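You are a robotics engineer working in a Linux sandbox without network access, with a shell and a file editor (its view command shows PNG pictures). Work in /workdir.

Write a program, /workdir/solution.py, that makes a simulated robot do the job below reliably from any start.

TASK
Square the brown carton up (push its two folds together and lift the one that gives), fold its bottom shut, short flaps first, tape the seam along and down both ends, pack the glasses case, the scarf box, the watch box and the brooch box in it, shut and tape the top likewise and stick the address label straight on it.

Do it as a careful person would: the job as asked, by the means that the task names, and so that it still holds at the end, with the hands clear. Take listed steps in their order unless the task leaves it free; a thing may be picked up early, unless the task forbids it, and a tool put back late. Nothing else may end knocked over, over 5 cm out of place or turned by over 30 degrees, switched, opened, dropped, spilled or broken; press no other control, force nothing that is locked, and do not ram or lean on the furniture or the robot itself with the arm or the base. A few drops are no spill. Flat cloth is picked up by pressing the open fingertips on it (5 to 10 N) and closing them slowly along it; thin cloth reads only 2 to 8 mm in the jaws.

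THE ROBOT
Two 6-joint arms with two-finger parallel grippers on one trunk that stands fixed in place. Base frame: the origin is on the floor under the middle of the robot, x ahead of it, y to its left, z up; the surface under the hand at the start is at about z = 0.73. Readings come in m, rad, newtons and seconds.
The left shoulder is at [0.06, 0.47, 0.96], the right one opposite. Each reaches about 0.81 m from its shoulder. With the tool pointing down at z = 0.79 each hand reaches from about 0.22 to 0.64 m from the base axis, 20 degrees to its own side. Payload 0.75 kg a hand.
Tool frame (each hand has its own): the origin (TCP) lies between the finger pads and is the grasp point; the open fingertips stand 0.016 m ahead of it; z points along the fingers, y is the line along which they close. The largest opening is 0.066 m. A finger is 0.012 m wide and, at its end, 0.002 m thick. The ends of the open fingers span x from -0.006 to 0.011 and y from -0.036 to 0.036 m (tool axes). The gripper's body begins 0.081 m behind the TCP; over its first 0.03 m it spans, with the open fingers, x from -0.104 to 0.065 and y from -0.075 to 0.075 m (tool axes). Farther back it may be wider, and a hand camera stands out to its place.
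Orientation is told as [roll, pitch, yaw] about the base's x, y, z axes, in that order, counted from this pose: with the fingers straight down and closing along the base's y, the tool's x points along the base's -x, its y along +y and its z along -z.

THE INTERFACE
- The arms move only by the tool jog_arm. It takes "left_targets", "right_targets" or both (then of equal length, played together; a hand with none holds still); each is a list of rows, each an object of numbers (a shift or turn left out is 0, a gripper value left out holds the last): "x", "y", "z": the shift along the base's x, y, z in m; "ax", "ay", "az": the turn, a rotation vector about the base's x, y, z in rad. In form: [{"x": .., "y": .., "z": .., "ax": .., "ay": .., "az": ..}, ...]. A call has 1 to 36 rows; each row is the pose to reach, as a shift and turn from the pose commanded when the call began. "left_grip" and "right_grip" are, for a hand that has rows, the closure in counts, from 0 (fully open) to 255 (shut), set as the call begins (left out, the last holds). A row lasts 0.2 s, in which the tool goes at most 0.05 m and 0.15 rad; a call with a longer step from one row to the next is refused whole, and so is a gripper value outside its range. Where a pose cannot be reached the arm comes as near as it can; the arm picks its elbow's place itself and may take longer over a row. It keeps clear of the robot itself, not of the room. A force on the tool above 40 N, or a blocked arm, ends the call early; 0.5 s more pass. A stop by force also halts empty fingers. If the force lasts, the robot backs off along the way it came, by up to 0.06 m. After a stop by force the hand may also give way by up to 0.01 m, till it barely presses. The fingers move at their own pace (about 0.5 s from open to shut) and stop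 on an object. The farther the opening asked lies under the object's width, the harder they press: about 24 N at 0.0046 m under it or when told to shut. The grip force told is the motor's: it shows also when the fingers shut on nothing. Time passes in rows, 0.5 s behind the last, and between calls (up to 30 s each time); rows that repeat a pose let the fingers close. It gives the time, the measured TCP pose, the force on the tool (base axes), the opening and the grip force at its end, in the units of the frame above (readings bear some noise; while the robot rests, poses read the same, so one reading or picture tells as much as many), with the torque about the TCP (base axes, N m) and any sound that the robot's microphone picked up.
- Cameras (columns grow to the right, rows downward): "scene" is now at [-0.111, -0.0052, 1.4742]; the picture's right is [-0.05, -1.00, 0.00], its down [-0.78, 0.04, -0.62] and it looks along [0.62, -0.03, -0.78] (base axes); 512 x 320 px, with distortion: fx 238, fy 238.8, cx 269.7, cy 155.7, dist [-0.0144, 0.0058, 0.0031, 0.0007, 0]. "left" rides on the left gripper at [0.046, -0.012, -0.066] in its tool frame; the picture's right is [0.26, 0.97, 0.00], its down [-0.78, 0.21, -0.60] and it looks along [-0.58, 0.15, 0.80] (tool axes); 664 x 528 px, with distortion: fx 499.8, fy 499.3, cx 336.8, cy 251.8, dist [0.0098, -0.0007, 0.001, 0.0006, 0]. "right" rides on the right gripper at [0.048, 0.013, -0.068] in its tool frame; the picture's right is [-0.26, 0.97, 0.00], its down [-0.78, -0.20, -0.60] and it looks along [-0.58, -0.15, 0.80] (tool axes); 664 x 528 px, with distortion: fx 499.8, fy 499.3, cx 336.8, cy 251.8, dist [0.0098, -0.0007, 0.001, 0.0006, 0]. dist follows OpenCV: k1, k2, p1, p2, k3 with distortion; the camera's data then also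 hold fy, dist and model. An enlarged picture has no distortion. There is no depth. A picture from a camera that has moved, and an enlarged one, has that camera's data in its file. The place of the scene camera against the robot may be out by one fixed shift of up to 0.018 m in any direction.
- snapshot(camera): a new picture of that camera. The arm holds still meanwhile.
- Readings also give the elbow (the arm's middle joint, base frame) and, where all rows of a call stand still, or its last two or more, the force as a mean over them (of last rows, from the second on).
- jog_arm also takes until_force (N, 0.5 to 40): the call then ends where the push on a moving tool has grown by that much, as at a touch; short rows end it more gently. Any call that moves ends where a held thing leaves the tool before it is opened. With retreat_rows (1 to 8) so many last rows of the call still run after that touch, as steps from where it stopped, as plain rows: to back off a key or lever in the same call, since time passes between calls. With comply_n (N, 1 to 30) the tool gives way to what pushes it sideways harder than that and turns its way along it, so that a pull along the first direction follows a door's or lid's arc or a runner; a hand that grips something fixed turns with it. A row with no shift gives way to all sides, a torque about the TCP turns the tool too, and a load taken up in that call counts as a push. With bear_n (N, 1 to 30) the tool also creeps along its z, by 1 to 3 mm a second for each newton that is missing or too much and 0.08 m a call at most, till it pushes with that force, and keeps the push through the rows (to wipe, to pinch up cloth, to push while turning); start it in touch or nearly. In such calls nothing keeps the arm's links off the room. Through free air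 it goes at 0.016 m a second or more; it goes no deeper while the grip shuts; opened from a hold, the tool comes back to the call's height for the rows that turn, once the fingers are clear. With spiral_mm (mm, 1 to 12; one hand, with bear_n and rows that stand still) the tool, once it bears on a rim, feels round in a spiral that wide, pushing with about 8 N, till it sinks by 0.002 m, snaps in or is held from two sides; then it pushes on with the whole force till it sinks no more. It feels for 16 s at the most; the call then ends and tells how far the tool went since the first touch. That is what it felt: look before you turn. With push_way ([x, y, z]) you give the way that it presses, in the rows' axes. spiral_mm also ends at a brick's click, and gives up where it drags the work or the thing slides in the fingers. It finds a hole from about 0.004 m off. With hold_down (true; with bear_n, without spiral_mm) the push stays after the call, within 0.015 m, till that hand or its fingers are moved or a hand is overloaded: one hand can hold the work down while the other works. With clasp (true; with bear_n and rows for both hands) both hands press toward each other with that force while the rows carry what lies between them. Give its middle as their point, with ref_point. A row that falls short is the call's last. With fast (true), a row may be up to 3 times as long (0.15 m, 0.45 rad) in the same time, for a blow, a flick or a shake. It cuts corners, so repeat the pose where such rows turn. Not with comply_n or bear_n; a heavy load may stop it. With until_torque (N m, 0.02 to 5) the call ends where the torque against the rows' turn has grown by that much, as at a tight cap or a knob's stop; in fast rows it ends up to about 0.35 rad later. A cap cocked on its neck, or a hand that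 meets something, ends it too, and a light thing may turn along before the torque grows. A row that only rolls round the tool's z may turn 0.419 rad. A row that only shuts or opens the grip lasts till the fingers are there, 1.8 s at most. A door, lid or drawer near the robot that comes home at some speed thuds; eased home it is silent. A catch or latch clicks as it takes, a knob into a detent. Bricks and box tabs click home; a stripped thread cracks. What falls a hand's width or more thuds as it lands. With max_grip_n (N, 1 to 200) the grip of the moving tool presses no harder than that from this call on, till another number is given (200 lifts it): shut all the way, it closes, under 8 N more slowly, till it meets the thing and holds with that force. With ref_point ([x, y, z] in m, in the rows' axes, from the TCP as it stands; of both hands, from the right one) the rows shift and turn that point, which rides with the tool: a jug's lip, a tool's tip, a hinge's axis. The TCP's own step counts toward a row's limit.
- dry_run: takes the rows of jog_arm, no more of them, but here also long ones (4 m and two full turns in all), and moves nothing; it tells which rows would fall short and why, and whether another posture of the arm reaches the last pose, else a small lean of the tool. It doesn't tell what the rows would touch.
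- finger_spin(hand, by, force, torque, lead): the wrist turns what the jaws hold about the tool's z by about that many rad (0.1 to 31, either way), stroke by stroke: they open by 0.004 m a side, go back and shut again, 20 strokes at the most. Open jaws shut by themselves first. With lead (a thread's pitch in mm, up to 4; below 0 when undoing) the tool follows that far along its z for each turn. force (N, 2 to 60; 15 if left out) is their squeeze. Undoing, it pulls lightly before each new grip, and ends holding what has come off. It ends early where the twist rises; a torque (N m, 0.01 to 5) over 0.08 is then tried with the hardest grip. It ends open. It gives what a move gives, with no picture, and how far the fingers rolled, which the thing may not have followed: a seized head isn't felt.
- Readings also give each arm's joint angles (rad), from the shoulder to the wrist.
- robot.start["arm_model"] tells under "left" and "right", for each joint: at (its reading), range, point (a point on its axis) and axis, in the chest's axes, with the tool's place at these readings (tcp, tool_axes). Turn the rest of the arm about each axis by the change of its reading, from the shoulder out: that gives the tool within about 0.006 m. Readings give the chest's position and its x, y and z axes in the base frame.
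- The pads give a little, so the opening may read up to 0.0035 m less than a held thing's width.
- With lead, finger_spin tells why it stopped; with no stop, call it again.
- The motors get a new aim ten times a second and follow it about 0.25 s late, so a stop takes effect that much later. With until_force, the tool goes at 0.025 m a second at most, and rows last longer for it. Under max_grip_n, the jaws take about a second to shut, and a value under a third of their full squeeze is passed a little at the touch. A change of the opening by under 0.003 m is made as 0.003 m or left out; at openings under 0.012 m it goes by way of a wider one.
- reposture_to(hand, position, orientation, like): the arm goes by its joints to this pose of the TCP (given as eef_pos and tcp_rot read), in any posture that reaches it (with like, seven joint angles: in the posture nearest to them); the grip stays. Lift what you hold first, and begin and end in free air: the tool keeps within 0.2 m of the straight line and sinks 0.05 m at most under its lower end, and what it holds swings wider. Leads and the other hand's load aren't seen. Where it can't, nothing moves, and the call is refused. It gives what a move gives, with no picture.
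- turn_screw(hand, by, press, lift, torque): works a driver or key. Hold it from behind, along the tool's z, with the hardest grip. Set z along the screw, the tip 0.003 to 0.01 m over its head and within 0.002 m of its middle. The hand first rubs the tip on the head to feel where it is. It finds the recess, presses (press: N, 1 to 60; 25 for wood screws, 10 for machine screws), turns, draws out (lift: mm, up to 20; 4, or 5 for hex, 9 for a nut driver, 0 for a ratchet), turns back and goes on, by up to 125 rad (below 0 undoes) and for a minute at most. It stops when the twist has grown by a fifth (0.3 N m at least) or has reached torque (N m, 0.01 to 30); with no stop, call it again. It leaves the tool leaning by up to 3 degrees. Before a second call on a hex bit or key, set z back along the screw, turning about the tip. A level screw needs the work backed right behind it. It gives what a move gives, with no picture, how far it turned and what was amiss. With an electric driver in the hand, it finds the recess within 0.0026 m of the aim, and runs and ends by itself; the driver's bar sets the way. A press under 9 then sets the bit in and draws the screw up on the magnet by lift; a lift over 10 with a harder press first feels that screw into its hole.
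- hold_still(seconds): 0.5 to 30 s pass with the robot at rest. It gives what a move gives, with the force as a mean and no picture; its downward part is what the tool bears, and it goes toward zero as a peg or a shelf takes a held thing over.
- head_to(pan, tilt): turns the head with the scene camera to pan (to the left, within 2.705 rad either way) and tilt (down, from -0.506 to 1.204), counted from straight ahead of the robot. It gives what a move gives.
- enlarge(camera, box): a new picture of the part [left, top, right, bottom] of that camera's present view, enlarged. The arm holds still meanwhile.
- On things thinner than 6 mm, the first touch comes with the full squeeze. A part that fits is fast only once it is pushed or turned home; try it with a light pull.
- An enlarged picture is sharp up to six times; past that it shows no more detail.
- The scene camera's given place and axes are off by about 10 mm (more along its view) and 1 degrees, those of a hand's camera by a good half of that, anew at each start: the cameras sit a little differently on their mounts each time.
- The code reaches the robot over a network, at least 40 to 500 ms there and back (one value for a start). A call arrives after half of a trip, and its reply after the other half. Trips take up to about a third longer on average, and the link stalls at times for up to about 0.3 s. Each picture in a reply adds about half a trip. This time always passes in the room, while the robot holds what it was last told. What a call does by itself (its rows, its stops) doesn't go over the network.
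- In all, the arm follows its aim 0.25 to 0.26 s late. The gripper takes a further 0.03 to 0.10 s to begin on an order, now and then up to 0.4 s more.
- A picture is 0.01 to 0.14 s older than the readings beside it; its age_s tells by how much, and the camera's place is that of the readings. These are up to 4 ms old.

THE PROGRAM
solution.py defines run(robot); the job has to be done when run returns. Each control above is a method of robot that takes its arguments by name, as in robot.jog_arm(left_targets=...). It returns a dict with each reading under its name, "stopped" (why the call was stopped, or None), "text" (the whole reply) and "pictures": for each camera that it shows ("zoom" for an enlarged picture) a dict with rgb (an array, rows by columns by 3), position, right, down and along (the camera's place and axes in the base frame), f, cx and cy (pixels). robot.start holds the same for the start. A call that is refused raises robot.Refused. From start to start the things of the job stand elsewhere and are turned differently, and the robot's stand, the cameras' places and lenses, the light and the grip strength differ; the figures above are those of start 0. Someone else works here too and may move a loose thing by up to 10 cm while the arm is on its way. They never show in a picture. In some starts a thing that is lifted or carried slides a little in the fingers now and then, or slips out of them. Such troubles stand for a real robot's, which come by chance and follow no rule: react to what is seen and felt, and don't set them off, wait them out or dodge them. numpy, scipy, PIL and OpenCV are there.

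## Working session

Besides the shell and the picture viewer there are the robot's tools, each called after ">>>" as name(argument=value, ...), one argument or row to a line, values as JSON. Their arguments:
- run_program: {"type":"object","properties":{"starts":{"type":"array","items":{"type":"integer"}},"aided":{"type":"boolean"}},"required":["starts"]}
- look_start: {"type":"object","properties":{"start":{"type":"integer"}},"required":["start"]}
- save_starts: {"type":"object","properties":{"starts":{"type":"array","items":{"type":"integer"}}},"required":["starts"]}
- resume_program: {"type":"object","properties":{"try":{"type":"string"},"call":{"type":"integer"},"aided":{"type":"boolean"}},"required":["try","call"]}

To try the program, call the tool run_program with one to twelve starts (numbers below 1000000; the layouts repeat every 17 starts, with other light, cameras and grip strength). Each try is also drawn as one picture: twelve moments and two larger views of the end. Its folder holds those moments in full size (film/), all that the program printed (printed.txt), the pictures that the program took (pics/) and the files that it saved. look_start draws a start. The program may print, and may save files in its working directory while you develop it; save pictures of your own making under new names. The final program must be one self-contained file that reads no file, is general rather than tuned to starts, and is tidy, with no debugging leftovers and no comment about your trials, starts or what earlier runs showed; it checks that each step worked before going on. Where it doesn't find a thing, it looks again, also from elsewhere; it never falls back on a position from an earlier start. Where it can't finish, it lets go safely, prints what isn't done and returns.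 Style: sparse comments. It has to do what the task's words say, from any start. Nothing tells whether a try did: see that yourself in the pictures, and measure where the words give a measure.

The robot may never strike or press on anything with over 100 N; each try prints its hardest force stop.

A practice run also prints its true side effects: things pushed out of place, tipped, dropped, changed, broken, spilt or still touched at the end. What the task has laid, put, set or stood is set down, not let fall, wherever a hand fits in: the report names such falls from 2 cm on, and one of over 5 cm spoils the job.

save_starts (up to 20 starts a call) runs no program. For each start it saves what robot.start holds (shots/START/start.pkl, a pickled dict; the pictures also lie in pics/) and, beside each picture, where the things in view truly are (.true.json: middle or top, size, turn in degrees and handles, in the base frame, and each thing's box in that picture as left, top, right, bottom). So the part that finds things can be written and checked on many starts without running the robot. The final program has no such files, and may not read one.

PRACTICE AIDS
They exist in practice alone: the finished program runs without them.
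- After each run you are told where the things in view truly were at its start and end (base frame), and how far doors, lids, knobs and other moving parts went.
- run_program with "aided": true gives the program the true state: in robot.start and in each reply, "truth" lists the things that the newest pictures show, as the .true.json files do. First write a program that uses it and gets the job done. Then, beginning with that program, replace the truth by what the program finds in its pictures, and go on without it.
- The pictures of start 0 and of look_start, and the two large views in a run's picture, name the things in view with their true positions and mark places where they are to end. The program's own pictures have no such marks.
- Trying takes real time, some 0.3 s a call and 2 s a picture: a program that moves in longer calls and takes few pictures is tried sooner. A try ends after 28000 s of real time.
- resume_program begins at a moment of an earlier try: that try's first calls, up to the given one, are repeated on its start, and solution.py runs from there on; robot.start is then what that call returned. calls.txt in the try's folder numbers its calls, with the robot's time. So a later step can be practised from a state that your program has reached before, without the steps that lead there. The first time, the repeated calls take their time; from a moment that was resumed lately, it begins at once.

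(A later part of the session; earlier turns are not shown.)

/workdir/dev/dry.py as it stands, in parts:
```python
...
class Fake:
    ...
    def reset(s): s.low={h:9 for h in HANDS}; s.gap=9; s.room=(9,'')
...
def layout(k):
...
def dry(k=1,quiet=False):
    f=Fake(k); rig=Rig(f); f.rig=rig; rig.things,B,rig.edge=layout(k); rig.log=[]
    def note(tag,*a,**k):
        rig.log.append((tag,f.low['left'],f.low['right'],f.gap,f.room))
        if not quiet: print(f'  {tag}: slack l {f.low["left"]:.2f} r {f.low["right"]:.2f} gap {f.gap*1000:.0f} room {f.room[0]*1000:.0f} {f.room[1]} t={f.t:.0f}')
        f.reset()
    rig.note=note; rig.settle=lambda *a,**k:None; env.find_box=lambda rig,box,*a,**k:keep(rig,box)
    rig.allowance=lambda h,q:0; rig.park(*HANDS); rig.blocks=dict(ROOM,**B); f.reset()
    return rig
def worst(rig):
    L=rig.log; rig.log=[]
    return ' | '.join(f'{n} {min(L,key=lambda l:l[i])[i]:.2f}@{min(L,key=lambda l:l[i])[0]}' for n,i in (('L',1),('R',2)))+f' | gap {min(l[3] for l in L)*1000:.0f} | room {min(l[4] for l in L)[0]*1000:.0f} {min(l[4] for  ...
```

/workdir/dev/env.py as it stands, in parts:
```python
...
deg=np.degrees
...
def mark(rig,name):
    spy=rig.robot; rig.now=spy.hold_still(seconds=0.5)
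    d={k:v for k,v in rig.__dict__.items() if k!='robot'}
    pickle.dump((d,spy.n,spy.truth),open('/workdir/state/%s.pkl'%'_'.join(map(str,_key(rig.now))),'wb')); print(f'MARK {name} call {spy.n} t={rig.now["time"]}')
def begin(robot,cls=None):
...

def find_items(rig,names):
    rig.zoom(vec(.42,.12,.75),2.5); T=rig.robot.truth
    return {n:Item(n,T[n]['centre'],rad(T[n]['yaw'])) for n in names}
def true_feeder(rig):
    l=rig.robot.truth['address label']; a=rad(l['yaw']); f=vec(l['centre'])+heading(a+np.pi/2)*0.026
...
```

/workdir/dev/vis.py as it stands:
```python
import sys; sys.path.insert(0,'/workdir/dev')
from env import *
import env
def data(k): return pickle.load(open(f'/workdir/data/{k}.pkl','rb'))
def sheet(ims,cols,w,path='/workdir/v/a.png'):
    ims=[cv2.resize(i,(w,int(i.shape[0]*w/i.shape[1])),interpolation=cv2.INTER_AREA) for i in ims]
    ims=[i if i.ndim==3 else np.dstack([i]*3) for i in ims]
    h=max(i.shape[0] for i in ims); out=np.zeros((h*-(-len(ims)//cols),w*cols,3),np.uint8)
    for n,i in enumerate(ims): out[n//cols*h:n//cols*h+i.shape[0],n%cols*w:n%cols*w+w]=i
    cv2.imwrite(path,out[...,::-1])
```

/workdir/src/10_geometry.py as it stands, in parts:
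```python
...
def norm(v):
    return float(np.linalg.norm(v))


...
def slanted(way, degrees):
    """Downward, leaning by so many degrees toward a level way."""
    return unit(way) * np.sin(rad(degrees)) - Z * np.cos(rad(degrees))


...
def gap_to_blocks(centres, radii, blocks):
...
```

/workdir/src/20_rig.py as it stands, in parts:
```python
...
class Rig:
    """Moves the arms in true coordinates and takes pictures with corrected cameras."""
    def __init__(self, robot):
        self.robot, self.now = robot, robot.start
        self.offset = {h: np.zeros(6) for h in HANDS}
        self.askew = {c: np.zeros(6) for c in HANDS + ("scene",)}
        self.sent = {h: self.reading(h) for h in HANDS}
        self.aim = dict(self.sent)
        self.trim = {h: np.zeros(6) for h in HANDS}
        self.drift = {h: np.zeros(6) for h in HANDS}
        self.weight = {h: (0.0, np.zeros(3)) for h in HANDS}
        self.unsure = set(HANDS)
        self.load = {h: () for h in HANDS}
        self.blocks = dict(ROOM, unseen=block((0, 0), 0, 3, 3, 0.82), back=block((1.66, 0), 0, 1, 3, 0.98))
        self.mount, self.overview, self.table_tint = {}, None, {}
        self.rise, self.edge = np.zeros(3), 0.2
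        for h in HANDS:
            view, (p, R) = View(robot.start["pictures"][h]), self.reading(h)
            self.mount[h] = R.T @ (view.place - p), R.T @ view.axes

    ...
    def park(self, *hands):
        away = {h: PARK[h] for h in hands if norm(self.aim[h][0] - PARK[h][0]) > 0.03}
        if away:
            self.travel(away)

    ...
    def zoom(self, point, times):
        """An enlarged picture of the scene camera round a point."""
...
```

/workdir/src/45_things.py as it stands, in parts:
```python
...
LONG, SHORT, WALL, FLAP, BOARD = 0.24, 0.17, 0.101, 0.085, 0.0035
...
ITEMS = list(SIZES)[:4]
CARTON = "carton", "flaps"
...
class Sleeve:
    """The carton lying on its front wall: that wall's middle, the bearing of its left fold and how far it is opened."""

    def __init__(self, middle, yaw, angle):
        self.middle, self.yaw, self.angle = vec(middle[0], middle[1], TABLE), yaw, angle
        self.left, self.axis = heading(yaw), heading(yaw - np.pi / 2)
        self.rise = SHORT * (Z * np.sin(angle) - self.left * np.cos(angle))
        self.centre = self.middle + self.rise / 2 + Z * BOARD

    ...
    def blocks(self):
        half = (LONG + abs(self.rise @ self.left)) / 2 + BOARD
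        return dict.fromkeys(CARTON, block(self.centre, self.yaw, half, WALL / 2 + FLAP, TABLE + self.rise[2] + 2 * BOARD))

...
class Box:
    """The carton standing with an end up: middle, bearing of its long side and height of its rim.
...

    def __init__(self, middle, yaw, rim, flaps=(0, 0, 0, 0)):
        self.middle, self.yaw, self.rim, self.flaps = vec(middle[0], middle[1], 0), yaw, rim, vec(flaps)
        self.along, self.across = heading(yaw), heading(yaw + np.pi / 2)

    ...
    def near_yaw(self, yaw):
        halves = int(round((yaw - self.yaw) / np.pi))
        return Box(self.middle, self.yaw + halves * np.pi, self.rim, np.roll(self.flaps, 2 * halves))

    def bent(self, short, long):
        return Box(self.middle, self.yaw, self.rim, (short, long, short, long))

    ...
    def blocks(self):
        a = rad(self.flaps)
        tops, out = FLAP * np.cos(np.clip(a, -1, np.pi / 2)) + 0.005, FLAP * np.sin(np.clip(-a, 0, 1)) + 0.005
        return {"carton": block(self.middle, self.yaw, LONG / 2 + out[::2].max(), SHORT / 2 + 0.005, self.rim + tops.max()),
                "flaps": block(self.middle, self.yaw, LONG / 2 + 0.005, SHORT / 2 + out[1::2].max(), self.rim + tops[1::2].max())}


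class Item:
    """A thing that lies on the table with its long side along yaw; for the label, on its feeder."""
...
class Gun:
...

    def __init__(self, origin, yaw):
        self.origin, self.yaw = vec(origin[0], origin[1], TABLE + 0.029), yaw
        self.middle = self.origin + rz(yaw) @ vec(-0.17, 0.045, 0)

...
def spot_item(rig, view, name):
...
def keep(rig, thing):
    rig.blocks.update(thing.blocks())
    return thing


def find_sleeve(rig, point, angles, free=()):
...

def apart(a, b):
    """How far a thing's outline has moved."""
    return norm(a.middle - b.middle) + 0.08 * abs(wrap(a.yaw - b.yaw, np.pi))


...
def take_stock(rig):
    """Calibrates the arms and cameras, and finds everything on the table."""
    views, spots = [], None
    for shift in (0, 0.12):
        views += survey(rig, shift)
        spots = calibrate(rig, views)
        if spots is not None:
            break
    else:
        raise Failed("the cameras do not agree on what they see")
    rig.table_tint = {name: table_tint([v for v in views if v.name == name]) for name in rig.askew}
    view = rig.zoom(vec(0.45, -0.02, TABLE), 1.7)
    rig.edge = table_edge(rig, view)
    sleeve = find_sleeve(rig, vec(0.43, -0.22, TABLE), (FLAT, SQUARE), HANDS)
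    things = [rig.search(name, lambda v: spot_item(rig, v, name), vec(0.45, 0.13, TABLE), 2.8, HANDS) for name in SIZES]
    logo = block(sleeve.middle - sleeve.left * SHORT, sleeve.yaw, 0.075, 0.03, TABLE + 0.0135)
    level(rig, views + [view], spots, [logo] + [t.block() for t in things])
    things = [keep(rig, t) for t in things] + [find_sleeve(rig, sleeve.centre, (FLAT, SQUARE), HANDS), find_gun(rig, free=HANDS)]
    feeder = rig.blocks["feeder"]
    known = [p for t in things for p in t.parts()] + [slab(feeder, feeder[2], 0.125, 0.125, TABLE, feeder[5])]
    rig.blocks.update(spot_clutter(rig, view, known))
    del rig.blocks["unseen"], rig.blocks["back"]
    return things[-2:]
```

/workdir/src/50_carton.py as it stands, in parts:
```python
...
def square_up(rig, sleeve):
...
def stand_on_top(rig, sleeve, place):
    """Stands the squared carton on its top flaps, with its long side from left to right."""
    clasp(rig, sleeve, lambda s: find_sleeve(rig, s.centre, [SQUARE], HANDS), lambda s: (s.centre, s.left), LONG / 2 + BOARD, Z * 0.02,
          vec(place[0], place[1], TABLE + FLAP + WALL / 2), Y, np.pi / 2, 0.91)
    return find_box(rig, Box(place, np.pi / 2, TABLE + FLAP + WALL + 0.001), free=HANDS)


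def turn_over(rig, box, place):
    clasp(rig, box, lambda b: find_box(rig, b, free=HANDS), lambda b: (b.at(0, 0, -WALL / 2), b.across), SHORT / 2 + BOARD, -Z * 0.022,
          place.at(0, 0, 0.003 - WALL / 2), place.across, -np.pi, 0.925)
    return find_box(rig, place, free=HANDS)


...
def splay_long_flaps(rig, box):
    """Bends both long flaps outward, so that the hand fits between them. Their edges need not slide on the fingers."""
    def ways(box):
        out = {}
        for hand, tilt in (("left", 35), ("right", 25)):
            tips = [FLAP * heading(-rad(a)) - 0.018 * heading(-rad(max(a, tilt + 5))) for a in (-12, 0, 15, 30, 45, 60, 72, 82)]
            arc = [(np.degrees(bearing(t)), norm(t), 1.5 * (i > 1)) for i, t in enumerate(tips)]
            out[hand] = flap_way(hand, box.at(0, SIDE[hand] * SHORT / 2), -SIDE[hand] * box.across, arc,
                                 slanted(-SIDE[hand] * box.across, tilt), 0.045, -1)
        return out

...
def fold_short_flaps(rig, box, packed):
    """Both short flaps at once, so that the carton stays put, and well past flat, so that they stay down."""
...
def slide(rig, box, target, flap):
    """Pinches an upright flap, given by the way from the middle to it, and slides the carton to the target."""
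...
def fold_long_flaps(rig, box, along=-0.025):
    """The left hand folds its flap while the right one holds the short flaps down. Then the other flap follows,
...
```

```bash
cd /workdir/dev && cat > t13.py <<'EOF'
from dry import *
RIM=TABLE+FLAP+WALL+.001; LOW=TABLE+WALL+.002
def T(name,f):
    try: f(); print(f'   {name:8s}',worst(rig))
    except Failed as e: print(f'   {name:8s} FAILED',e,worst(rig) if rig.log else ''); rig.log=[]; rig.robot.reset()
for k,(x,y) in ((1,(.41,-.18)),(0,(.38,-.19)),(3,(.43,-.17))):
    rig=dry(k,True); s=rig.things['sleeve']; s=Sleeve(s.middle,s.yaw,SQUARE); keep(rig,s); print(k,x,y)
    env.find_sleeve=lambda rig,*a,**k:s
    T('stand',lambda:stand_on_top(rig,s,vec(x,y,0)))
    b=keep(rig,Box((x,y),np.pi/2,RIM))
    T('shorts',lambda:fold_short_flaps(rig,b,False)); b=keep(rig,b.bent(80,0)); t=Box((x-.01,y+.01),rad(158),RIM,b.flaps)
    T('slide',lambda:(rig.park('left'),slide(rig,b,t,(0,1))))
    keep(rig,t); T('longs',lambda:fold_long_flaps(rig,t))
    t=keep(rig,t.bent(90,90).near_yaw(0)); u=Box((x+.01,y-.03),rad(-5),LOW); rig.park(*HANDS)
    T('turn',lambda:turn_over(rig,t,u)); keep(rig,u)
    T('splay',lambda:splay_long_flaps(rig,u)); u=keep(rig,u.bent(0,-35)); t=Box(t.middle,t.yaw,LOW,u.flaps)
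    T('slide',lambda:slide(rig,u,t,(-1,0))); keep(rig,t)
    T('shorts',lambda:fold_short_flaps(rig,t,True)); t=keep(rig,t.bent(80,-35))
    T('longs',lambda:fold_long_flaps(rig,t))
EOF
python3 t13.py
```

```text
1 0.41 -0.18
   stand    L 0.42@clasped | R 0.27@clasped | gap 212 | room 30 l:glasses case@clasped
   shorts   L 0.36@bent | R 0.46@bent | gap 152 | room 35 r:roll@bent
   slide    L 0.52@swung | R 0.59@swung | gap 367 | room 153 r:mast@swung
   longs    L 0.34@held | R 0.33@wedged | gap 5 | room 127 l:mast@held
   turn     L 0.17@down | R 0.11@down | gap 132 | room 37 l:glasses case@clasped
   splay    L -0.07@splayed | R 0.11@splayed | gap 105 | room 28 l:glasses case@splayed
   slide    L 0.28@swung | R 0.70@swung | gap 272 | room 65 l:glasses case@swung
   shorts   L 0.25@bent | R 0.19@shorts [ 75. -35.  75. -35.] | gap 57 | room 50 l:platform@bent
   longs    L 0.29@left half | R 0.23@wedged | gap 5 | room 81 l:glasses case@folded
0 0.38 -0.19
   stand    L 0.28@clasped | R 0.20@clasped | gap 218 | room 38 l:glasses case@clasped
   shorts   L 0.41@bent | R 0.49@bent | gap 152 | room 44 r:roll@bent
   slide    L 0.56@swung | R 0.64@swung | gap 364 | room 144 r:platform@swung
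   longs    L 0.35@held | R 0.32@wedged | gap 5 | room 109 r:right base@folded
   turn     L 0.20@down | R 0.02@down | gap 136 | room 34 l:glasses case@down
   splay    L -0.07@splayed | R 0.02@splayed | gap 98 | room 18 l:glasses case@splayed
   slide    L 0.33@swung | R 0.71@swung | gap 271 | room 63 r:platform@swung
   shorts   L 0.26@bent | R 0.34@shorts [ 75. -35.  75. -35.] | gap 57 | room 21 l:platform@bent
   longs    L 0.24@left half | R 0.26@left half | gap 6 | room 60 l:platform@held
3 0.43 -0.17
   stand    L 0.33@clasped | R 0.39@clasped | gap 206 | room 30 l:glasses case@clasped
   shorts   L 0.34@bent | R 0.44@bent | gap 152 | room 38 r:roll@bent
   slide    L 0.50@swung | R 0.54@swung | gap 367 | room 155 r:mast@swung
   longs    L 0.33@held | R 0.33@wedged | gap 4 | room 136 l:mast@held
   turn     L 0.15@down | R 0.16@down | gap 130 | room 36 l:glasses case@clasped
   splay    L -0.07@splayed | R 0.16@splayed | gap 109 | room 20 l:glasses case@splayed
   slide    L 0.24@swung | R 0.65@swung | gap 272 | room 58 l:glasses case@swung
   shorts   L 0.25@bent | R 0.04@shorts [ 75. -35.  75. -35.] | gap 59 | room 70 l:platform@bent
   longs    L 0.32@held | R 0.06@wedged | gap 4 | room 66 l:watch box@folded
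```

```bash
cd /workdir && python3 - <<'EOF'
s=open('src/50_carton.py').read()
s=s.replace('''                                 slanted(-SIDE[hand] * box.across, tilt), 0.045, -1)''','''                                 slanted(-SIDE[hand] * box.across, tilt) + box.along * 0.3 * (hand == "left"), 0.045, -1)''')
open('src/50_carton.py','w').write(s)
s=open('src/45_things.py').read()
s=s.replace('''    return things[-2:]
''','''    return things[-2]
''')
s=s.replace('''    rig.blocks.update(thing.blocks())
    return thing
''','''    rig.blocks.update(thing.blocks())
    rig.things[thing.name] = thing
    return thing
''')
s=s.replace('''    def __init__(self, middle, yaw, angle):''','''    name = "carton"

    def __init__(self, middle, yaw, angle):''')
s=s.replace('''    def __init__(self, middle, yaw, rim, flaps=(0, 0, 0, 0)):''','''    name = "carton"

    def __init__(self, middle, yaw, rim, flaps=(0, 0, 0, 0)):''')
s=s.replace('''    def __init__(self, origin, yaw):''','''    name = "tape gun"

    def __init__(self, origin, yaw):''')
s=s.replace('''def apart(a, b):''','''def review_items(rig):
    """Brings the places of the items that still lie on the table up to date, as far as they are in view."""
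    view = rig.zoom(vec(0.45, 0.1, TABLE), 2.8)
    for name in set(ITEMS) & set(rig.things):
        keep(rig, spot_item(rig, view, name) or rig.things[name])


def apart(a, b):''')
s=s.replace('''    del rig.blocks["unseen"], rig.blocks["back"]
    return things[-2]
''','''    del rig.blocks["unseen"], rig.blocks["back"]
''')
open('src/45_things.py','w').write(s)
s=open('src/20_rig.py').read()
s=s.replace("self.mount, self.overview, self.table_tint = {}, None, {}","self.mount, self.overview, self.table_tint, self.things = {}, None, {}, {}")
open('src/20_rig.py','w').write(s)
EOF
cat > src/90_job.py <<'EOF'


# The job

HIGH_RIM, LOW_RIM = TABLE + FLAP + WALL + 0.001, TABLE + WALL + 0.002


def free_place(rig, x, y, yaw, rim, flaps=(0, 0, 0, 0), play=0.04):
    """The carton as near this place as the things round it allow."""
    edge = vec([(a, b, 0) for a in np.linspace(-1, 1, 9) for b in np.linspace(-1, 1, 7)]) * (LONG / 2 + BOARD, SHORT / 2 + BOARD, 0)
    foot, others = edge @ rz(rad(yaw)).T + vec(x, y, TABLE), rig.others("table", *CARTON)
    moves = [vec(a, b, 0) for a, b in itertools.product(np.linspace(-play, play, 9), repeat=2)]
    move = max(moves, key=lambda m: min(gap_to_blocks(foot + m, 0, others), 0.014) - 0.15 * norm(m)
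               + min(foot[:, 0].min() + m[0] - rig.edge + 0.03, 0))
    return Box(vec(x, y, 0) + move, rad(yaw), rim, flaps)


def square(rig):
    square_up(rig, rig.things["carton"])


def stand(rig):
    review_items(rig)
    stand_on_top(rig, rig.things["carton"], free_place(rig, 0.41, -0.18, 90, HIGH_RIM).middle)


def bottom_shorts(rig):
    box = fold_short_flaps(rig, rig.things["carton"], False)
    rig.park("left")
    slide(rig, box, free_place(rig, 0.4, -0.17, 158, HIGH_RIM, play=0.015), (0, 1))


def longs(rig):
    fold_long_flaps(rig, rig.things["carton"])


STEPS = [take_stock, square, stand, bottom_shorts, longs]
EOF
cat > dev/step.py <<'EOF'
from env import *
import env,traceback
UPTO=99
def run(robot):
    rig=begin(robot); rig.verbose=0
    for i,step in enumerate(env.STEPS[:UPTO]):
        if i<getattr(rig,'stage',0): continue
        t=time.process_time()
        try: step(rig)
        except Failed as e:
            print('FAILED in',step.__name__,e); print(''.join(traceback.format_tb(e.__traceback__)[-3:])[-700:]); rig.note('failed'); return
        rig.stage=i+1; mark(rig,f'{step.__name__} cpu {time.process_time()-t:.0f}')
EOF
python3 - <<'EOF'
s=open('/workdir/dev/env.py').read()
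s=s.replace('''def find_items(rig,names):
    rig.zoom(vec(.42,.12,.75),2.5); T=rig.robot.truth
    return {n:Item(n,T[n]['centre'],rad(T[n]['yaw'])) for n in names}
''','')
s+='''
_search=Rig.search
def _s(rig,what,spot,point,times,free=()):
    n=[0]
    def sp(v):
        n[0]+=1; r=spot(v)
        if not r: print(f'   [{rig.robot.n}] miss {what} #{n[0]}',getattr(env_last,'v',''))
        return r
    r=_search(rig,what,sp,point,times,free)
    if what=='carton' and getattr(rig,'showfit',1): print(f'   fit {r.middle[:2]} {deg(r.yaw):.0f}',r.flaps.round() if hasattr(r,'flaps') else round(deg(r.angle)),env_last.v)
    return r
Rig.search=_s
class env_last: v=''
_likeness=likeness
def likeness(*a):
    r=_likeness(*a); env_last.v=vec(r).round(3); return r
'''
open('/workdir/dev/env.py','w').write(s)
s=open('/workdir/dev/dry.py').read()
s=s.replace("rig.things,B,rig.edge=layout(k)","rig.things,B,rig.edge=layout(k); rig.things['carton']=rig.things['sleeve']; rig.things['tape gun']=rig.things['gun']")
open('/workdir/dev/dry.py','w').write(s)
EOF
cd dev && python3 t13.py | grep -i splay; rm -f ../state/*.pkl
```

```text
   splay    L 0.18@splayed | R 0.11@splayed | gap 93 | room 28 l:glasses case@splayed
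   splay    L 0.21@splayed | R 0.02@splayed | gap 93 | room 18 l:glasses case@splayed
   splay    L 0.16@splayed | R 0.16@splayed | gap 93 | room 20 l:glasses case@splayed
```

>>> run_program(
  starts=[1,7,13],
  aided=true,
)

```text
start 1: the program ran to its end; ended at 240 s after 112 calls; force stops 0; side effects: none; picture: runs/068_start1/film.png
truly, at the start (base frame, m): brown carton middle [0.437, -0.145, 0.732], turned -90.0 degrees; glasses case middle [0.403, 0.105, 0.748], turned -89.0 degrees; brown carton inside top [0.392, -0.145, 0.818], turned -90.0 degrees; scarf box middle [0.487, 0.105, 0.745], turned -92.0 degrees; watch box middle [0.303, 0.233, 0.75], turned -132.0 degrees; brooch box middle [0.282, 0.145, 0.744], turned -100.0 degrees; address label middle [0.6, 0.115, 0.805], turned -90.0 degrees; brown carton back bottom flap middle [0.343, -0.315, 0.742], turned to 0.0 degrees (shut 90.0, open 0.0); brown carton back wall middle [0.437, -0.315, 0.742], turned to 178.0 degrees (shut 90.0, open 0.0); brown carton front bottom flap middle [0.343, -0.145, 0.732], turned to 0.0 degrees (shut 90.0, open 0.0); brown carton left bottom flap middle [0.347, -0.11, 0.739], turned to 0.0 degrees (shut 90.0, open 0.0); brown carton left wall middle [0.437, -0.11, 0.739], turned to 2.0 degrees (shut 90.0, open 0.0); brown carton back top flap middle [0.531, -0.315, 0.742], turned to 0.0 degrees (shut 90.0, open 0.0); brown carton front top flap middle [0.531, -0.145, 0.732], turned to 0.0 degrees (shut 90.0, open 0.0); brown carton left top flap middle [0.527, -0.11, 0.739], turned to 0.0 degrees (shut 90.0, open 0.0); red tape gun middle [0.451, -0.566, 0.759], turned 10.0 degrees
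truly, at the end (base frame, m): brown carton middle [0.418, -0.064, 0.752], turned -78.0 degrees; glasses case middle [0.402, 0.108, 0.748], turned -89.0 degrees; brown carton inside top [0.377, -0.087, 0.837], turned -78.0 degrees; scarf box middle [0.487, 0.105, 0.745], turned -92.0 degrees; watch box middle [0.303, 0.233, 0.75], turned -132.0 degrees; brooch box middle [0.282, 0.145, 0.744], turned -100.0 degrees; address label middle [0.6, 0.115, 0.805], turned -90.0 degrees; battery pack middle [0.342, 0.49, 0.753], turned -86.0 degrees; purple turntable middle [0.332, 0.655, 0.739], turned -90.0 degrees; red tape gun middle [0.451, -0.566, 0.759], turned 10.0 degrees; side rail middle [0.517, 0.512, 0.747], turned -90.0 degrees; side rail middle [0.517, 0.462, 0.747], turned -90.0 degrees; light bar middle [0.517, 0.411, 0.752], turned 0.0 degrees; bar rest middle [0.517, 0.4, 0.736], turned -90.0 degrees; light bar middle [0.517, 0.359, 0.752], turned 0.0 degrees; orange t-shirt middle [0.54, -0.809, 0.76], its own corners (two of the hem, then the upper outer ends) [[0.554, -0.843, 0.737], [0.557, -0.816, 0.731], [0.625, -0.751, 0.731], [0.439, -0.837, 0.731]], the middle of its top edge [0.522, -0.765, 0.732], 21% lying open
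truly, parts that move: brown carton back bottom flap turns from 90 (shut) to 0 (open) degrees: 0 at the start, -1.2 to 0.3 on the way, -0.3 at the end; brown carton back wall turns from 90 (shut) to 0 (open) degrees: 178 at the start, 81.2 to 178 on the way, 149.9 at the end; brown carton front bottom flap turns from 90 (shut) to 0 (open) degrees: 0 at the start, 0 to 1.1 on the way, 0.6 at the end; brown carton left bottom flap turns from 90 (shut) to 0 (open) degrees: 0 at the start, -1.1 to 0 on the way, -0.1 at the end; brown carton left wall turns from 90 (shut) to 0 (open) degrees: 2 at the start, 2 to 98.8 on the way, 30.1 at the end; brown carton back top flap turns from 90 (shut) to 0 (open) degrees: 0 at the start, -0.2 to 0 on the way, 0 at the end; brown carton front top flap turns from 90 (shut) to 0 (open) degrees: 0 at the start, 0 to 0.9 on the way, 0.3 at the end; brown carton left top flap turns from 90 (shut) to 0 (open) degrees: 0 at the start, -0.2 to 0 on the way, -0 at the end
   fit [ 0.434 -0.142] 89 2 [0.974 0.906]
   fit [ 0.434 -0.142] 89 2 [0.977 0.907]
MARK take_stock cpu 10 call 47 t=97.8
   fit [ 0.434 -0.142] 89 2 [0.977 0.905]
raised:  wall 30 B 0 -0 0 0 T 0 ? 0 ?
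Squaring again: the folds do not give
   fit [ 0.439 -0.131] 92 2 [0.978 0.909]
sleeve 2: c=[0. 0. 0.] long=[1. 0. 0.] up=[0. 0. 1.] wall ? B ? ? ? ? T ? ? ? ?
   fit [ 0.439 -0.131] 93 2 [0.972 0.815]
dragged:  wall 2 B -1 ? 1 0 T -0 ? 1 -0
   fit [ 0.467 -0.146] 94 2 [0.971 0.836]
sleeve 2:  wall 2 B -1 ? 1 0 T -0 ? 1 -0
   fit [ 0.466 -0.145] 93 2 [0.976 0.908]
raised:  wall 30 B -1 0 1 0 T -0 ? 1 ?
Squaring again: the folds do not give
   fit [ 0.448 -0.143] 102 2 [0.971 0.913]
sleeve 2: c=[0. 0. 0.] long=[1. 0. 0.] up=[0. 0. 1.] wall ? B ? ? ? ? T ? ? ? ?
   fit [ 0.448 -0.142] 103 2 [0.973 0.906]
raised:  wall 37 B -0 0 1 ? T -0 ? 1 -0
overbent:  wall 30 B -0 0 1 -0 T -0 ? 0 0
   [101] miss carton #1 [0.9   0.912]
   [102] miss carton #2 [0.906 0.905]
   [104] miss carton #3 [0.903 0.916]
   [105] miss carton #4 [0.906 0.914]
   [108] miss carton #5 [0.933 0.425]
   [111] miss carton #6 [0.853 0.493]
FAILED in square the carton is not seen as it should be
  File "/workdir/src/45_things.py", line 239, in find_sleeve
    return keep(rig, rig.search("carton", lambda view: spot_sleeve(rig, view, angles), point, 2.6, free))
                     ~~~~~~~~~~^^^^^^^^^^^^^^^^^^^^^^^^^^^^^^^^^^^^^^^^^^^^^^^^^^^^^^^^^^^^^^^^^^^^^^^^^
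  File "/workdir/dev/env.py", line 111, in _s
    r=_search(rig,what,sp,point,times,free)
  File "/workdir/src/20_rig.py", line 309, in search
    raise Failed(f"the {what} is not seen as it should be")

failed: c=[0. 0. 0.] long=[1. 0. 0.] up=[0. 0. 1.] wall ? B ? ? ? ? T ? ? ? ?

start 7: the program ran to its end; ended at 225 s after 146 calls; force stops 3, the hardest at 44 N; side effects: none; picture: runs/068_start7/film.png
truly, at the start (base frame, m): glasses case middle [0.357, 0.092, 0.748], turned -89.0 degrees; brown carton inside top [0.258, -0.192, 0.818], turned -76.0 degrees; scarf box middle [0.433, 0.111, 0.745], turned -85.0 degrees; watch box middle [0.274, 0.158, 0.75], turned 4.0 degrees; brooch box middle [0.34, 0.301, 0.744], turned -82.0 degrees; address label middle [0.531, 0.078, 0.805], turned -76.0 degrees; brown carton left top flap middle [0.38, -0.126, 0.739], turned to 0.0 degrees (shut 90.0, open 0.0); brown carton front top flap middle [0.392, -0.159, 0.732], turned to 0.0 degrees (shut 90.0, open 0.0); brown carton left wall middle [0.293, -0.148, 0.739], turned to 2.0 degrees (shut 90.0, open 0.0); label feeder middle [0.556, 0.084, 0.767], turned -76.0 degrees; phone bridge middle [0.467, 0.295, 0.747], turned -90.0 degrees; brown carton back top flap middle [0.433, -0.324, 0.742], turned to 0.0 degrees (shut 90.0, open 0.0); brown carton left bottom flap middle [0.205, -0.169, 0.739], turned to 0.0 degrees (shut 90.0, open 0.0); brown carton back wall middle [0.342, -0.347, 0.742], turned to 178.0 degrees (shut 90.0, open 0.0); brown carton front bottom flap middle [0.21, -0.204, 0.732], turned to 0.0 degrees (shut 90.0, open 0.0); light bar middle [0.467, 0.359, 0.752], turned 0.0 degrees
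truly, at the end (base frame, m): brown carton middle [0.352, -0.112, 0.755], turned -81.0 degrees; glasses case middle [0.371, 0.085, 0.748], turned -85.0 degrees; brown carton inside top [0.308, -0.128, 0.841], turned -81.0 degrees; scarf box middle [0.433, 0.111, 0.745], turned -85.0 degrees; watch box middle [0.274, 0.158, 0.75], turned 4.0 degrees; brooch box middle [0.34, 0.301, 0.744], turned -82.0 degrees; address label middle [0.531, 0.078, 0.805], turned -76.0 degrees; battery pack middle [0.292, 0.49, 0.753], turned -86.0 degrees; side rail middle [0.467, 0.512, 0.747], turned -90.0 degrees; side rail middle [0.467, 0.462, 0.747], turned -90.0 degrees; light bar middle [0.467, 0.411, 0.752], turned 0.0 degrees; purple turntable middle [0.282, 0.655, 0.739], turned -90.0 degrees; red tape gun middle [0.418, -0.522, 0.759], turned 20.0 degrees; bar rest middle [0.467, 0.4, 0.736], turned -90.0 degrees; light bar middle [0.467, 0.359, 0.752], turned 0.0 degrees; orange t-shirt middle [0.49, -0.809, 0.76], its own corners (two of the hem, then the upper outer ends) [[0.503, -0.843, 0.737], [0.507, -0.816, 0.731], [0.575, -0.751, 0.731], [0.389, -0.837, 0.731]], the middle of its top edge [0.472, -0.765, 0.732], 21% lying open
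truly, parts that move: brown carton left top flap turns from 90 (shut) to 0 (open) degrees: 0 at the start, -0.1 to 0.5 on the way, 0.5 at the end; brown carton front top flap turns from 90 (shut) to 0 (open) degrees: 0 at the start, -0.2 to 0.5 on the way, -0.2 at the end; brown carton left wall turns from 90 (shut) to 0 (open) degrees: 2 at the start, 2 to 2.1 on the way, 2.1 at the end; brown carton back top flap turns from 90 (shut) to 0 (open) degrees: 0 at the start, 0 to 0.7 on the way, 0.7 at the end; brown carton left bottom flap turns from 90 (shut) to 0 (open) degrees: 0 at the start, -0.1 to 0.5 on the way, 0.5 at the end; brown carton back wall turns from 90 (shut) to 0 (open) degrees: 178 at the start, 177.9 to 178 on the way, 177.9 at the end; brown carton front bottom flap turns from 90 (shut) to 0 (open) degrees: 0 at the start, -0.4 to 0.1 on the way, -0.4 at the end; brown carton back bottom flap turns from 90 (shut) to 0 (open) degrees: 0 at the start, -1.1 to 0.4 on the way, -1.1 at the end
 fit [ 0.351 -0.115] 102 2 [0.988 0.773]
sleeve 2: c=[0. 0. 0.] long=[1. 0. 0.] up=[0. 0. 1.] wall ? B ? ? ? ? T ? ? ? ?
   fit [ 0.351 -0.114] 102 2 [0.984 0.68 ]
dragged:  wall 2 B -0 ? 0 0 T 0 ? 0 0
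   fit [ 0.35  -0.118] 102 2 [0.983 0.683]
sleeve 2:  wall 2 B -0 ? 0 0 T 0 ? 0 0
   fit [ 0.349 -0.118] 103 2 [0.987 0.764]
raised:  wall 2 B -0 ? 0 0 T 0 ? 0 0
Squaring again: the folds do not give
   fit [ 0.361 -0.093] 97 2 [0.974 0.897]
sleeve 2: c=[0. 0. 0.] long=[1. 0. 0.] up=[0. 0. 1.] wall ? B ? ? ? ? T ? ? ? ?
   fit [ 0.361 -0.093] 97 2 [0.975 0.899]
   [105]>> stopped in row 2 (left hand): the force on the tool passed its limit at 44 N (the readings are from after the stop); the commanded pose is now the measured one
Squaring again: stopped in row 2 (left hand): the force on the tool passed its limit at 44 N (the readings are from after the stop); the commanded pose is now the measured one
   fit [ 0.365 -0.099] 96 2 [0.973 0.904]
sleeve 2: c=[0. 0. 0.] long=[1. 0. 0.] up=[0. 0. 1.] wall ? B ? ? ? ? T ? ? ? ?
   fit [ 0.365 -0.098] 96 2 [0.975 0.906]
   [121]>> stopped in row 1 (left hand): the force on the tool passed its limit at 40 N (the readings are from after the stop); the commanded pose is now the measured one
Squaring again: stopped in row 1 (left hand): the force on the tool passed its limit at 40 N (the readings are from after the stop); the commanded pose is now the measured one
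   fit [ 0.368 -0.102] 96 2 [0.974 0.908]
sleeve 2: c=[0. 0. 0.] long=[1. 0. 0.] up=[0. 0. 1.] wall ? B ? ? ? ? T ? ? ? ?
   fit [ 0.368 -0.102] 96 2 [0.975 0.912]
   [136]>> stopped in row 2 (left hand): the force on the tool passed its limit at 44 N (the readings are from after the stop); the commanded pose is now the measured one
Squaring again: stopped in row 2 (left hand): the force on the tool passed its limit at 44 N (the readings are from after the stop); the commanded pose is now the measured one
   fit [ 0.371 -0.109] 95 2 [0.975 0.911]
sleeve 2: c=[0. 0. 0.] long=[1. 0. 0.] up=[0. 0. 1.] wall ? B ? ? ? ? T ? ? ? ?
FAILED in square the carton does not open
  File "/workdir/dev/step.py", line 9, in run
    try: step(rig)
         ~~~~^^^^^
  File "/workdir/src/90_job.py", line 19, in square
    square_up(rig, rig.things["carton"])
    ~~~~~~~~~^^^^^^^^^^^^^^^^^^^^^^^^^^^
  File "/workdir/src/50_carton.py", line 139, in square_up
    raise Failed("the carton does not open")

failed: c=[0. 0. 0.] long=[1. 0. 0.] up=[0. 0. 1.] wall ? B ? ? ? ? T ? ? ? ?

start 13: the program ran to its end; ended at 239 s after 152 calls; force stops 4, the hardest at 42 N; side effects: none; picture: runs/068_start13/film.png
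truly, at the start (base frame, m): brown carton middle [0.479, -0.192, 0.732], turned -76.0 degrees; glasses case middle [0.482, 0.044, 0.748], turned -85.0 degrees; brown carton inside top [0.436, -0.203, 0.818], turned -76.0 degrees; scarf box middle [0.558, 0.075, 0.745], turned -90.0 degrees; watch box middle [0.37, 0.037, 0.75], turned 113.0 degrees; brooch box middle [0.414, 0.268, 0.744], turned 5.0 degrees; address label middle [0.659, 0.137, 0.805], turned -87.0 degrees; purple turntable middle [0.382, 0.655, 0.739], turned -90.0 degrees; brown carton left bottom flap middle [0.383, -0.18, 0.739], turned to 0.0 degrees (shut 90.0, open 0.0); brown carton front bottom flap middle [0.388, -0.215, 0.732], turned to 0.0 degrees (shut 90.0, open 0.0); slotted post middle [0.467, 0.89, 0.817], turned -90.0 degrees; brown carton left wall middle [0.47, -0.158, 0.739], turned to 2.0 degrees (shut 90.0, open 0.0); battery pack middle [0.392, 0.49, 0.753], turned -86.0 degrees; brown carton back bottom flap middle [0.43, -0.38, 0.742], turned to 0.0 degrees (shut 90.0, open 0.0); brown carton back wall middle [0.521, -0.356, 0.742], turned to 178.0 degrees (shut 90.0, open 0.0); brown carton left top flap middle [0.557, -0.136, 0.739], turned to 0.0 degrees (shut 90.0, open 0.0)
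truly, at the end (base frame, m): brown carton middle [0.448, -0.152, 0.75], turned -76.0 degrees; glasses case middle [0.481, 0.049, 0.748], turned -84.0 degrees; brown carton inside top [0.408, -0.176, 0.836], turned -76.0 degrees; scarf box middle [0.558, 0.075, 0.745], turned -90.0 degrees; watch box middle [0.37, 0.037, 0.75], turned 113.0 degrees; brooch box middle [0.414, 0.268, 0.744], turned 5.0 degrees; address label middle [0.659, 0.137, 0.805], turned -87.0 degrees; battery pack middle [0.392, 0.49, 0.753], turned -86.0 degrees; purple turntable middle [0.382, 0.655, 0.739], turned -90.0 degrees; red tape gun middle [0.492, -0.569, 0.759], turned 8.0 degrees; side rail middle [0.567, 0.512, 0.747], turned -90.0 degrees; side rail middle [0.567, 0.462, 0.747], turned -90.0 degrees; light bar middle [0.567, 0.411, 0.752], turned 0.0 degrees; bar rest middle [0.567, 0.4, 0.736], turned -90.0 degrees; light bar middle [0.567, 0.359, 0.752], turned 0.0 degrees; brown carton right bottom flap middle [0.41, -0.372, 0.733], turned to 0.5 degrees (shut 90.0, open 0.0)
truly, parts that move: brown carton left bottom flap turns from 90 (shut) to 0 (open) degrees: 0 at the start, -0.1 to 0.1 on the way, 0.1 at the end; brown carton front bottom flap turns from 90 (shut) to 0 (open) degrees: 0 at the start, 0 to 0.5 on the way, 0.4 at the end; brown carton left wall turns from 90 (shut) to 0 (open) degrees: 2 at the start, 2 to 43.3 on the way, 9 at the end; brown carton back bottom flap turns from 90 (shut) to 0 (open) degrees: 0 at the start, 0 to 0.1 on the way, 0.1 at the end; brown carton back wall turns from 90 (shut) to 0 (open) degrees: 178 at the start, 136.7 to 178 on the way, 171 at the end; brown carton left top flap turns from 90 (shut) to 0 (open) degrees: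 0 at the start, -0.3 to 0 on the way, -0.3 at the end; brown carton right bottom flap turns from 90 (shut) to 0 (open) degrees: -0 at the start, -0 to 0.7 on the way, 0.5 at the end; brown carton front top flap turns from 90 (shut) to 0 (open) degrees: 0 at the start, 0 to 1 on the way, 0.8 at the end
 ? ?
   fit [ 0.469 -0.171] 104 2 [0.981 0.909]
   [88]>> stopped in row 8 (left hand): the force on the tool passed its limit at 40 N (the readings are from after the stop); the commanded pose is now the measured one
Squaring again: stopped in row 8 (left hand): the force on the tool passed its limit at 40 N (the readings are from after the stop); the commanded pose is now the measured one
   fit [ 0.468 -0.171] 104 2 [0.98  0.924]
sleeve 2: c=[0. 0. 0.] long=[1. 0. 0.] up=[0. 0. 1.] wall ? B ? ? ? 0 T ? ? ? ?
   fit [ 0.467 -0.17 ] 104 2 [0.98  0.911]
   [102]>> stopped in row 9 (left hand): the force on the tool passed its limit at 40 N (the readings are from after the stop); the commanded pose is now the measured one
Squaring again: stopped in row 9 (left hand): the force on the tool passed its limit at 40 N (the readings are from after the stop); the commanded pose is now the measured one
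   fit [ 0.466 -0.169] 104 2 [0.981 0.925]
sleeve 2: c=[0. 0. 0.] long=[1. 0. 0.] up=[0. 0. 1.] wall ? B ? ? ? 0 T ? ? ? ?
   fit [ 0.465 -0.167] 104 2 [0.981 0.913]
   [117]>> stopped in row 9 (left hand): the force on the tool passed its limit at 42 N (the readings are from after the stop); the commanded pose is now the measured one
Squaring again: stopped in row 9 (left hand): the force on the tool passed its limit at 42 N (the readings are from after the stop); the commanded pose is now the measured one
   fit [ 0.464 -0.165] 104 2 [0.983 0.924]
sleeve 2: c=[0. 0. 0.] long=[1. 0. 0.] up=[0. 0. 1.] wall ? B ? ? ? 0 T ? ? ? ?
   fit [ 0.464 -0.164] 104 2 [0.982 0.911]
raised:  wall 30 B 0 0 0 ? T 0 ? 0 -0
Squaring again: the folds do not give
   [142] miss carton #1 [0.95  0.916]
   [143] miss carton #2 [0.954 0.915]
   [144] miss carton #3 [0.951 0.913]
   [145] miss carton #4 [0.952 0.915]
   [148] miss carton #5 [0.969 0.151]
   [151] miss carton #6 [0.934 0.31 ]
FAILED in square the carton is not seen as it should be
  File "/workdir/src/45_things.py", line 239, in find_sleeve
    return keep(rig, rig.search("carton", lambda view: spot_sleeve(rig, view, angles), point, 2.6, free))
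                     ~~~~~~~~~~^^^^^^^^^^^^^^^^^^^^^^^^^^^^^^^^^^^^^^^^^^^^^^^^^^^^^^^^^^^^^^^^^^^^^^^^^
  File "/workdir/dev/env.py", line 111, in _s
    r=_search(rig,what,sp,point,times,free)
  File "/workdir/src/20_rig.py", line 309, in search
    raise Failed(f"the {what} is not seen as it should be")

failed: c=[0. 0. 0.] long=[1. 0. 0.] up=[0. 0. 1.] wall ? B ? 0 ? ? T ? ? ? ?
```

```bash
cd /workdir && head -c 1500 runs/068_start13/printed.txt; echo; sed -n 80,92p runs/068_start13/calls.txt | cut -c1-260; ls runs/068_start1/pics | grep png | tail -32 | tr '\n' ' '; python3 dev/mont.py runs/068_start1 3 530 $(ls runs/068_start1/pics | grep "zoom.*png" | sort -n | tail -9 | sed 's|^|pics/|'); cat dev/mont.py
```

```text
   fit [ 0.481 -0.192] 104 2 [0.972 0.925]
   [44] miss address label #1 [0.954 0.5  ]
   fit [ 0.483 -0.193] 104 2 [0.975 0.925]
MARK take_stock cpu 11 call 48 t=81.3
   fit [ 0.483 -0.193] 104 2 [0.978 0.838]
dragged:  wall 2 B 0 ? 0 0 T 0 ? 0 -0
   fit [ 0.485 -0.177] 104 2 [0.977 0.838]
sleeve 2:  wall 2 B 0 ? 0 0 T 0 ? 0 -0
   fit [ 0.485 -0.178] 104 2 [0.98  0.843]
dragged:  wall 2 B 0 ? 0 0 T 0 ? 0 -0
   fit [ 0.47  -0.173] 104 2 [0.98  0.844]
sleeve 2:  wall 2 B 0 ? 0 0 T 0 ? 0 -0
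   fit [ 0.47  -0.172] 104 2 [0.979 0.914]
   [72]>> stopped in row 8 (left hand): the force on the tool passed its limit at 40 N (the readings are from after the stop); the commanded pose is now the measured one
Squaring again: stopped in row 8 (left hand): the force on the tool passed its limit at 40 N (the readings are from after the stop); the commanded pose is now the measured one
   fit [ 0.469 -0.171] 104 2 [0.98  0.925]
sleeve 2: c=[0. 0. 0.] long=[1. 0. 0.] up=[0. 0. 1.] wall ? B ? ? ? 0 T ? ? ? ?
   fit [ 0.469 -0.171] 104 2 [0.981 0.909]
   [88]>> stopped in row 8 (left hand): the force on the tool passed its limit at 40 N (the readings are from after the stop); the commanded pose is now the measured one
Squaring again: stopped in row 8 (left hand): the force on the tool passed its limit at 40 N (the readings are from after the stop); the commanded pose is now the measured one
   fit [ 0.468 -0.171] 104 2 [0.98  0.924]
sleeve 2: c=[0. 0. 0.] long=[1. 0. 0.] up=[0. 0. 1.] wall ? B 
80 127.9 s enlarge
81 128.2 s enlarge
82 132.4 s jog_arm
83 132.5 s enlarge
84 133.7 s jog_arm
85 134.7 s jog_arm
86 135.7 s jog_arm
87 136.6 s jog_arm
88 138.8 s jog_arm
89 140.1 s jog_arm
90 141.9 s jog_arm
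91 143.3 s jog_arm
92 145.0 s jog_arm
045_right.png 049_zoom.png 051_zoom.png 052_zoom.png 053_zoom.png 054_zoom.png 055_zoom.png 056_zoom.png 057_zoom.png 058_zoom.png 063_zoom.png 069_zoom.png 079_zoom.png 080_zoom.png 083_zoom.png 086_zoom.png 089_zoom.png 090_zoom.png 092_zoom.png 097_zoom.png 107_zoom.png 108_zoom.png 110_zoom.png 116_zoom.png 122_zoom.png 126_zoom.png 127_zoom.png 129_zoom.png 130_zoom.png 133_left.png 137_right.png 139_zoom.png import sys,glob,os
from PIL import Image,ImageDraw
# usage: mont.py run cols width pat... 
run=sorted(glob.glob('/workdir/runs/*'))[-1] if sys.argv[1]=='-' else glob.glob(f'/workdir/runs/{sys.argv[1]}*')[0]
cols=int(sys.argv[2]);w=int(sys.argv[3]);fs=[]
for p in sys.argv[4:]: fs+=sorted(f for f in glob.glob(f'{run}/{p}') if f.endswith(('png','jpg')))
ims=[Image.open(f).convert('RGB') for f in fs]
ims=[i.resize((w,int(i.height*w/i.width)),Image.LANCZOS) for i in ims]
rows=[ims[i:i+cols] for i in range(0,len(ims),cols)]
W=Image.new('RGB',(w*min(cols,len(ims)),sum(max(i.height for i in r) for r in rows)));y=0;k=0
for r in rows:
    for j,i in enumerate(r):
        ImageDraw.Draw(i).text((3,3),os.path.basename(fs[k])[:-4],fill=(0,255,255));W.paste(i,(j*w,y));k+=1
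    y+=max(i.height for i in r)
W.save('/workdir/v/a.png');print(run,len(fs),W.size)Traceback (most recent call last):
  File "/workdir/dev/mont.py", line 4, in <module>
    run=sorted(glob.glob('/workdir/runs/*'))[-1] if sys.argv[1]=='-' else glob.glob(f'/workdir/runs/{sys.argv[1]}*')[0]
                                                                          ~~~~~~~~~~~~~~~~~~~~~~~~~~~~~~~~~~~~~~~~~~^^^
IndexError: list index out of range
```

View /workdir/v/a.png

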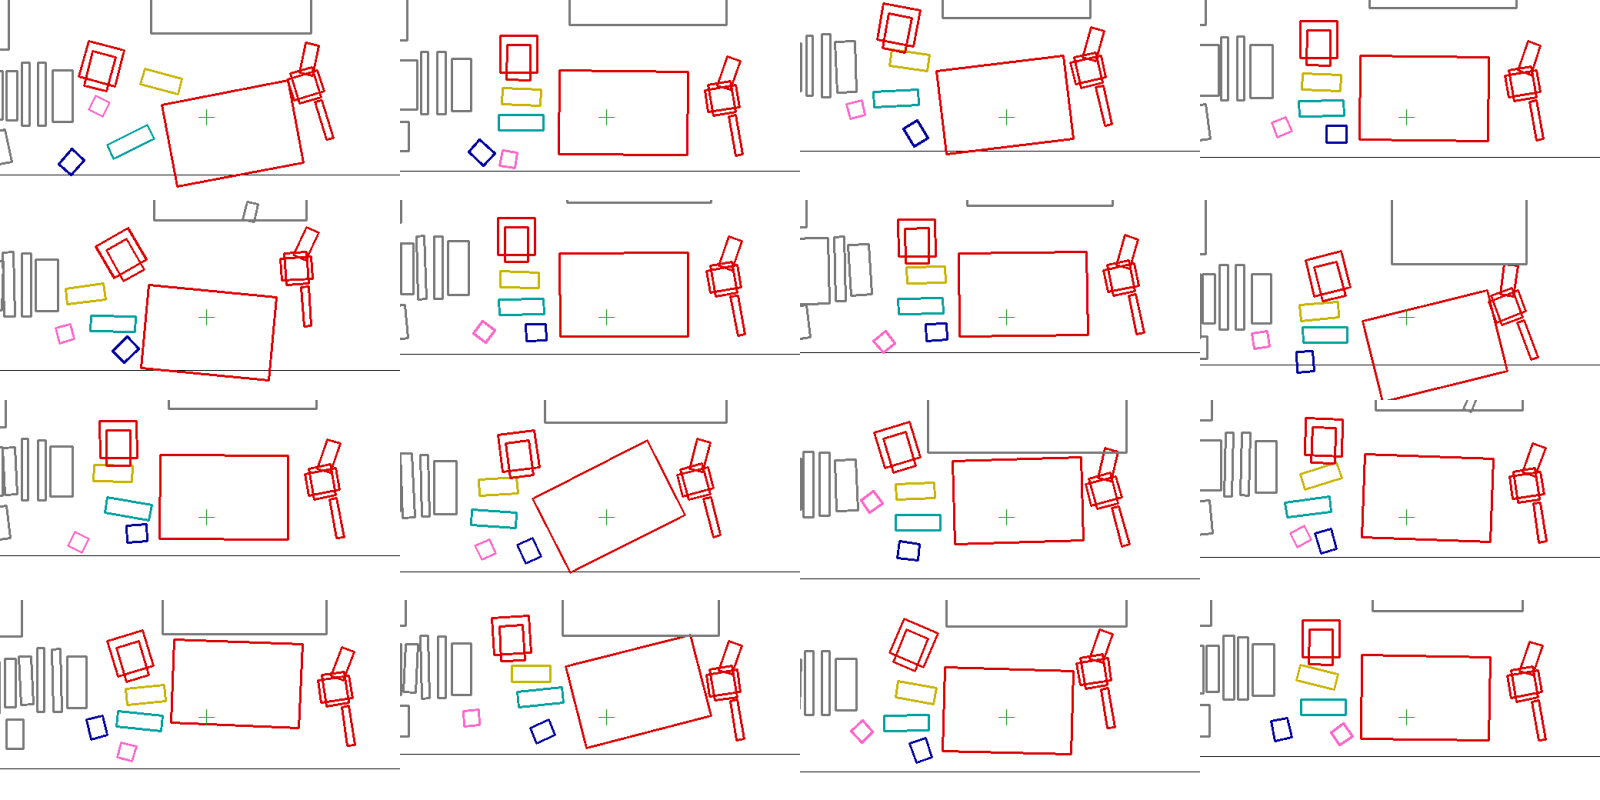

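```bash
cd /workdir && python3 dev/mont.py 068_start1 3 500 pics/110_zoom.png pics/116_zoom.png pics/122_zoom.png pics/126_zoom.png pics/129_zoom.png ../068_start13/pics/$(ls runs/068_start13/pics | grep "zoom.png" | tail -3 | head -1); head -14 runs/068_start7/printed.txt
```

```text
/workdir/runs/068_start1 6 (1500, 624)
   fit [ 0.305 -0.181] 104 2 [0.986 0.543]
   [42] miss watch box #1 [0.89 0.54]
   fit [ 0.305 -0.181] 104 2 [0.985 0.659]
MARK take_stock cpu 10 call 48 t=82.7
   fit [ 0.305 -0.181] 103 2 [0.982 0.55 ]
dragged:  wall 2 B 0 ? 0 0 T 0 ? 0 0
   fit [ 0.356 -0.131] 103 2 [0.982 0.788]
sleeve 2:  wall 2 B 0 ? 0 0 T 0 ? 0 0
   fit [ 0.356 -0.13 ] 103 2 [0.984 0.773]
raised:  wall 2 B 0 ? 0 0 T -0 ? 0 -0
Squaring again: the folds do not give
   [69]>> heard: thud
   fit [ 0.351 -0.115] 102 2 [0.988 0.773]
sleeve 2: c=[0. 0. 0.] long=[1. 0. 0.] up=[0. 0. 1.] wall ? B ? ? ? ? T ? ? ? ?
```

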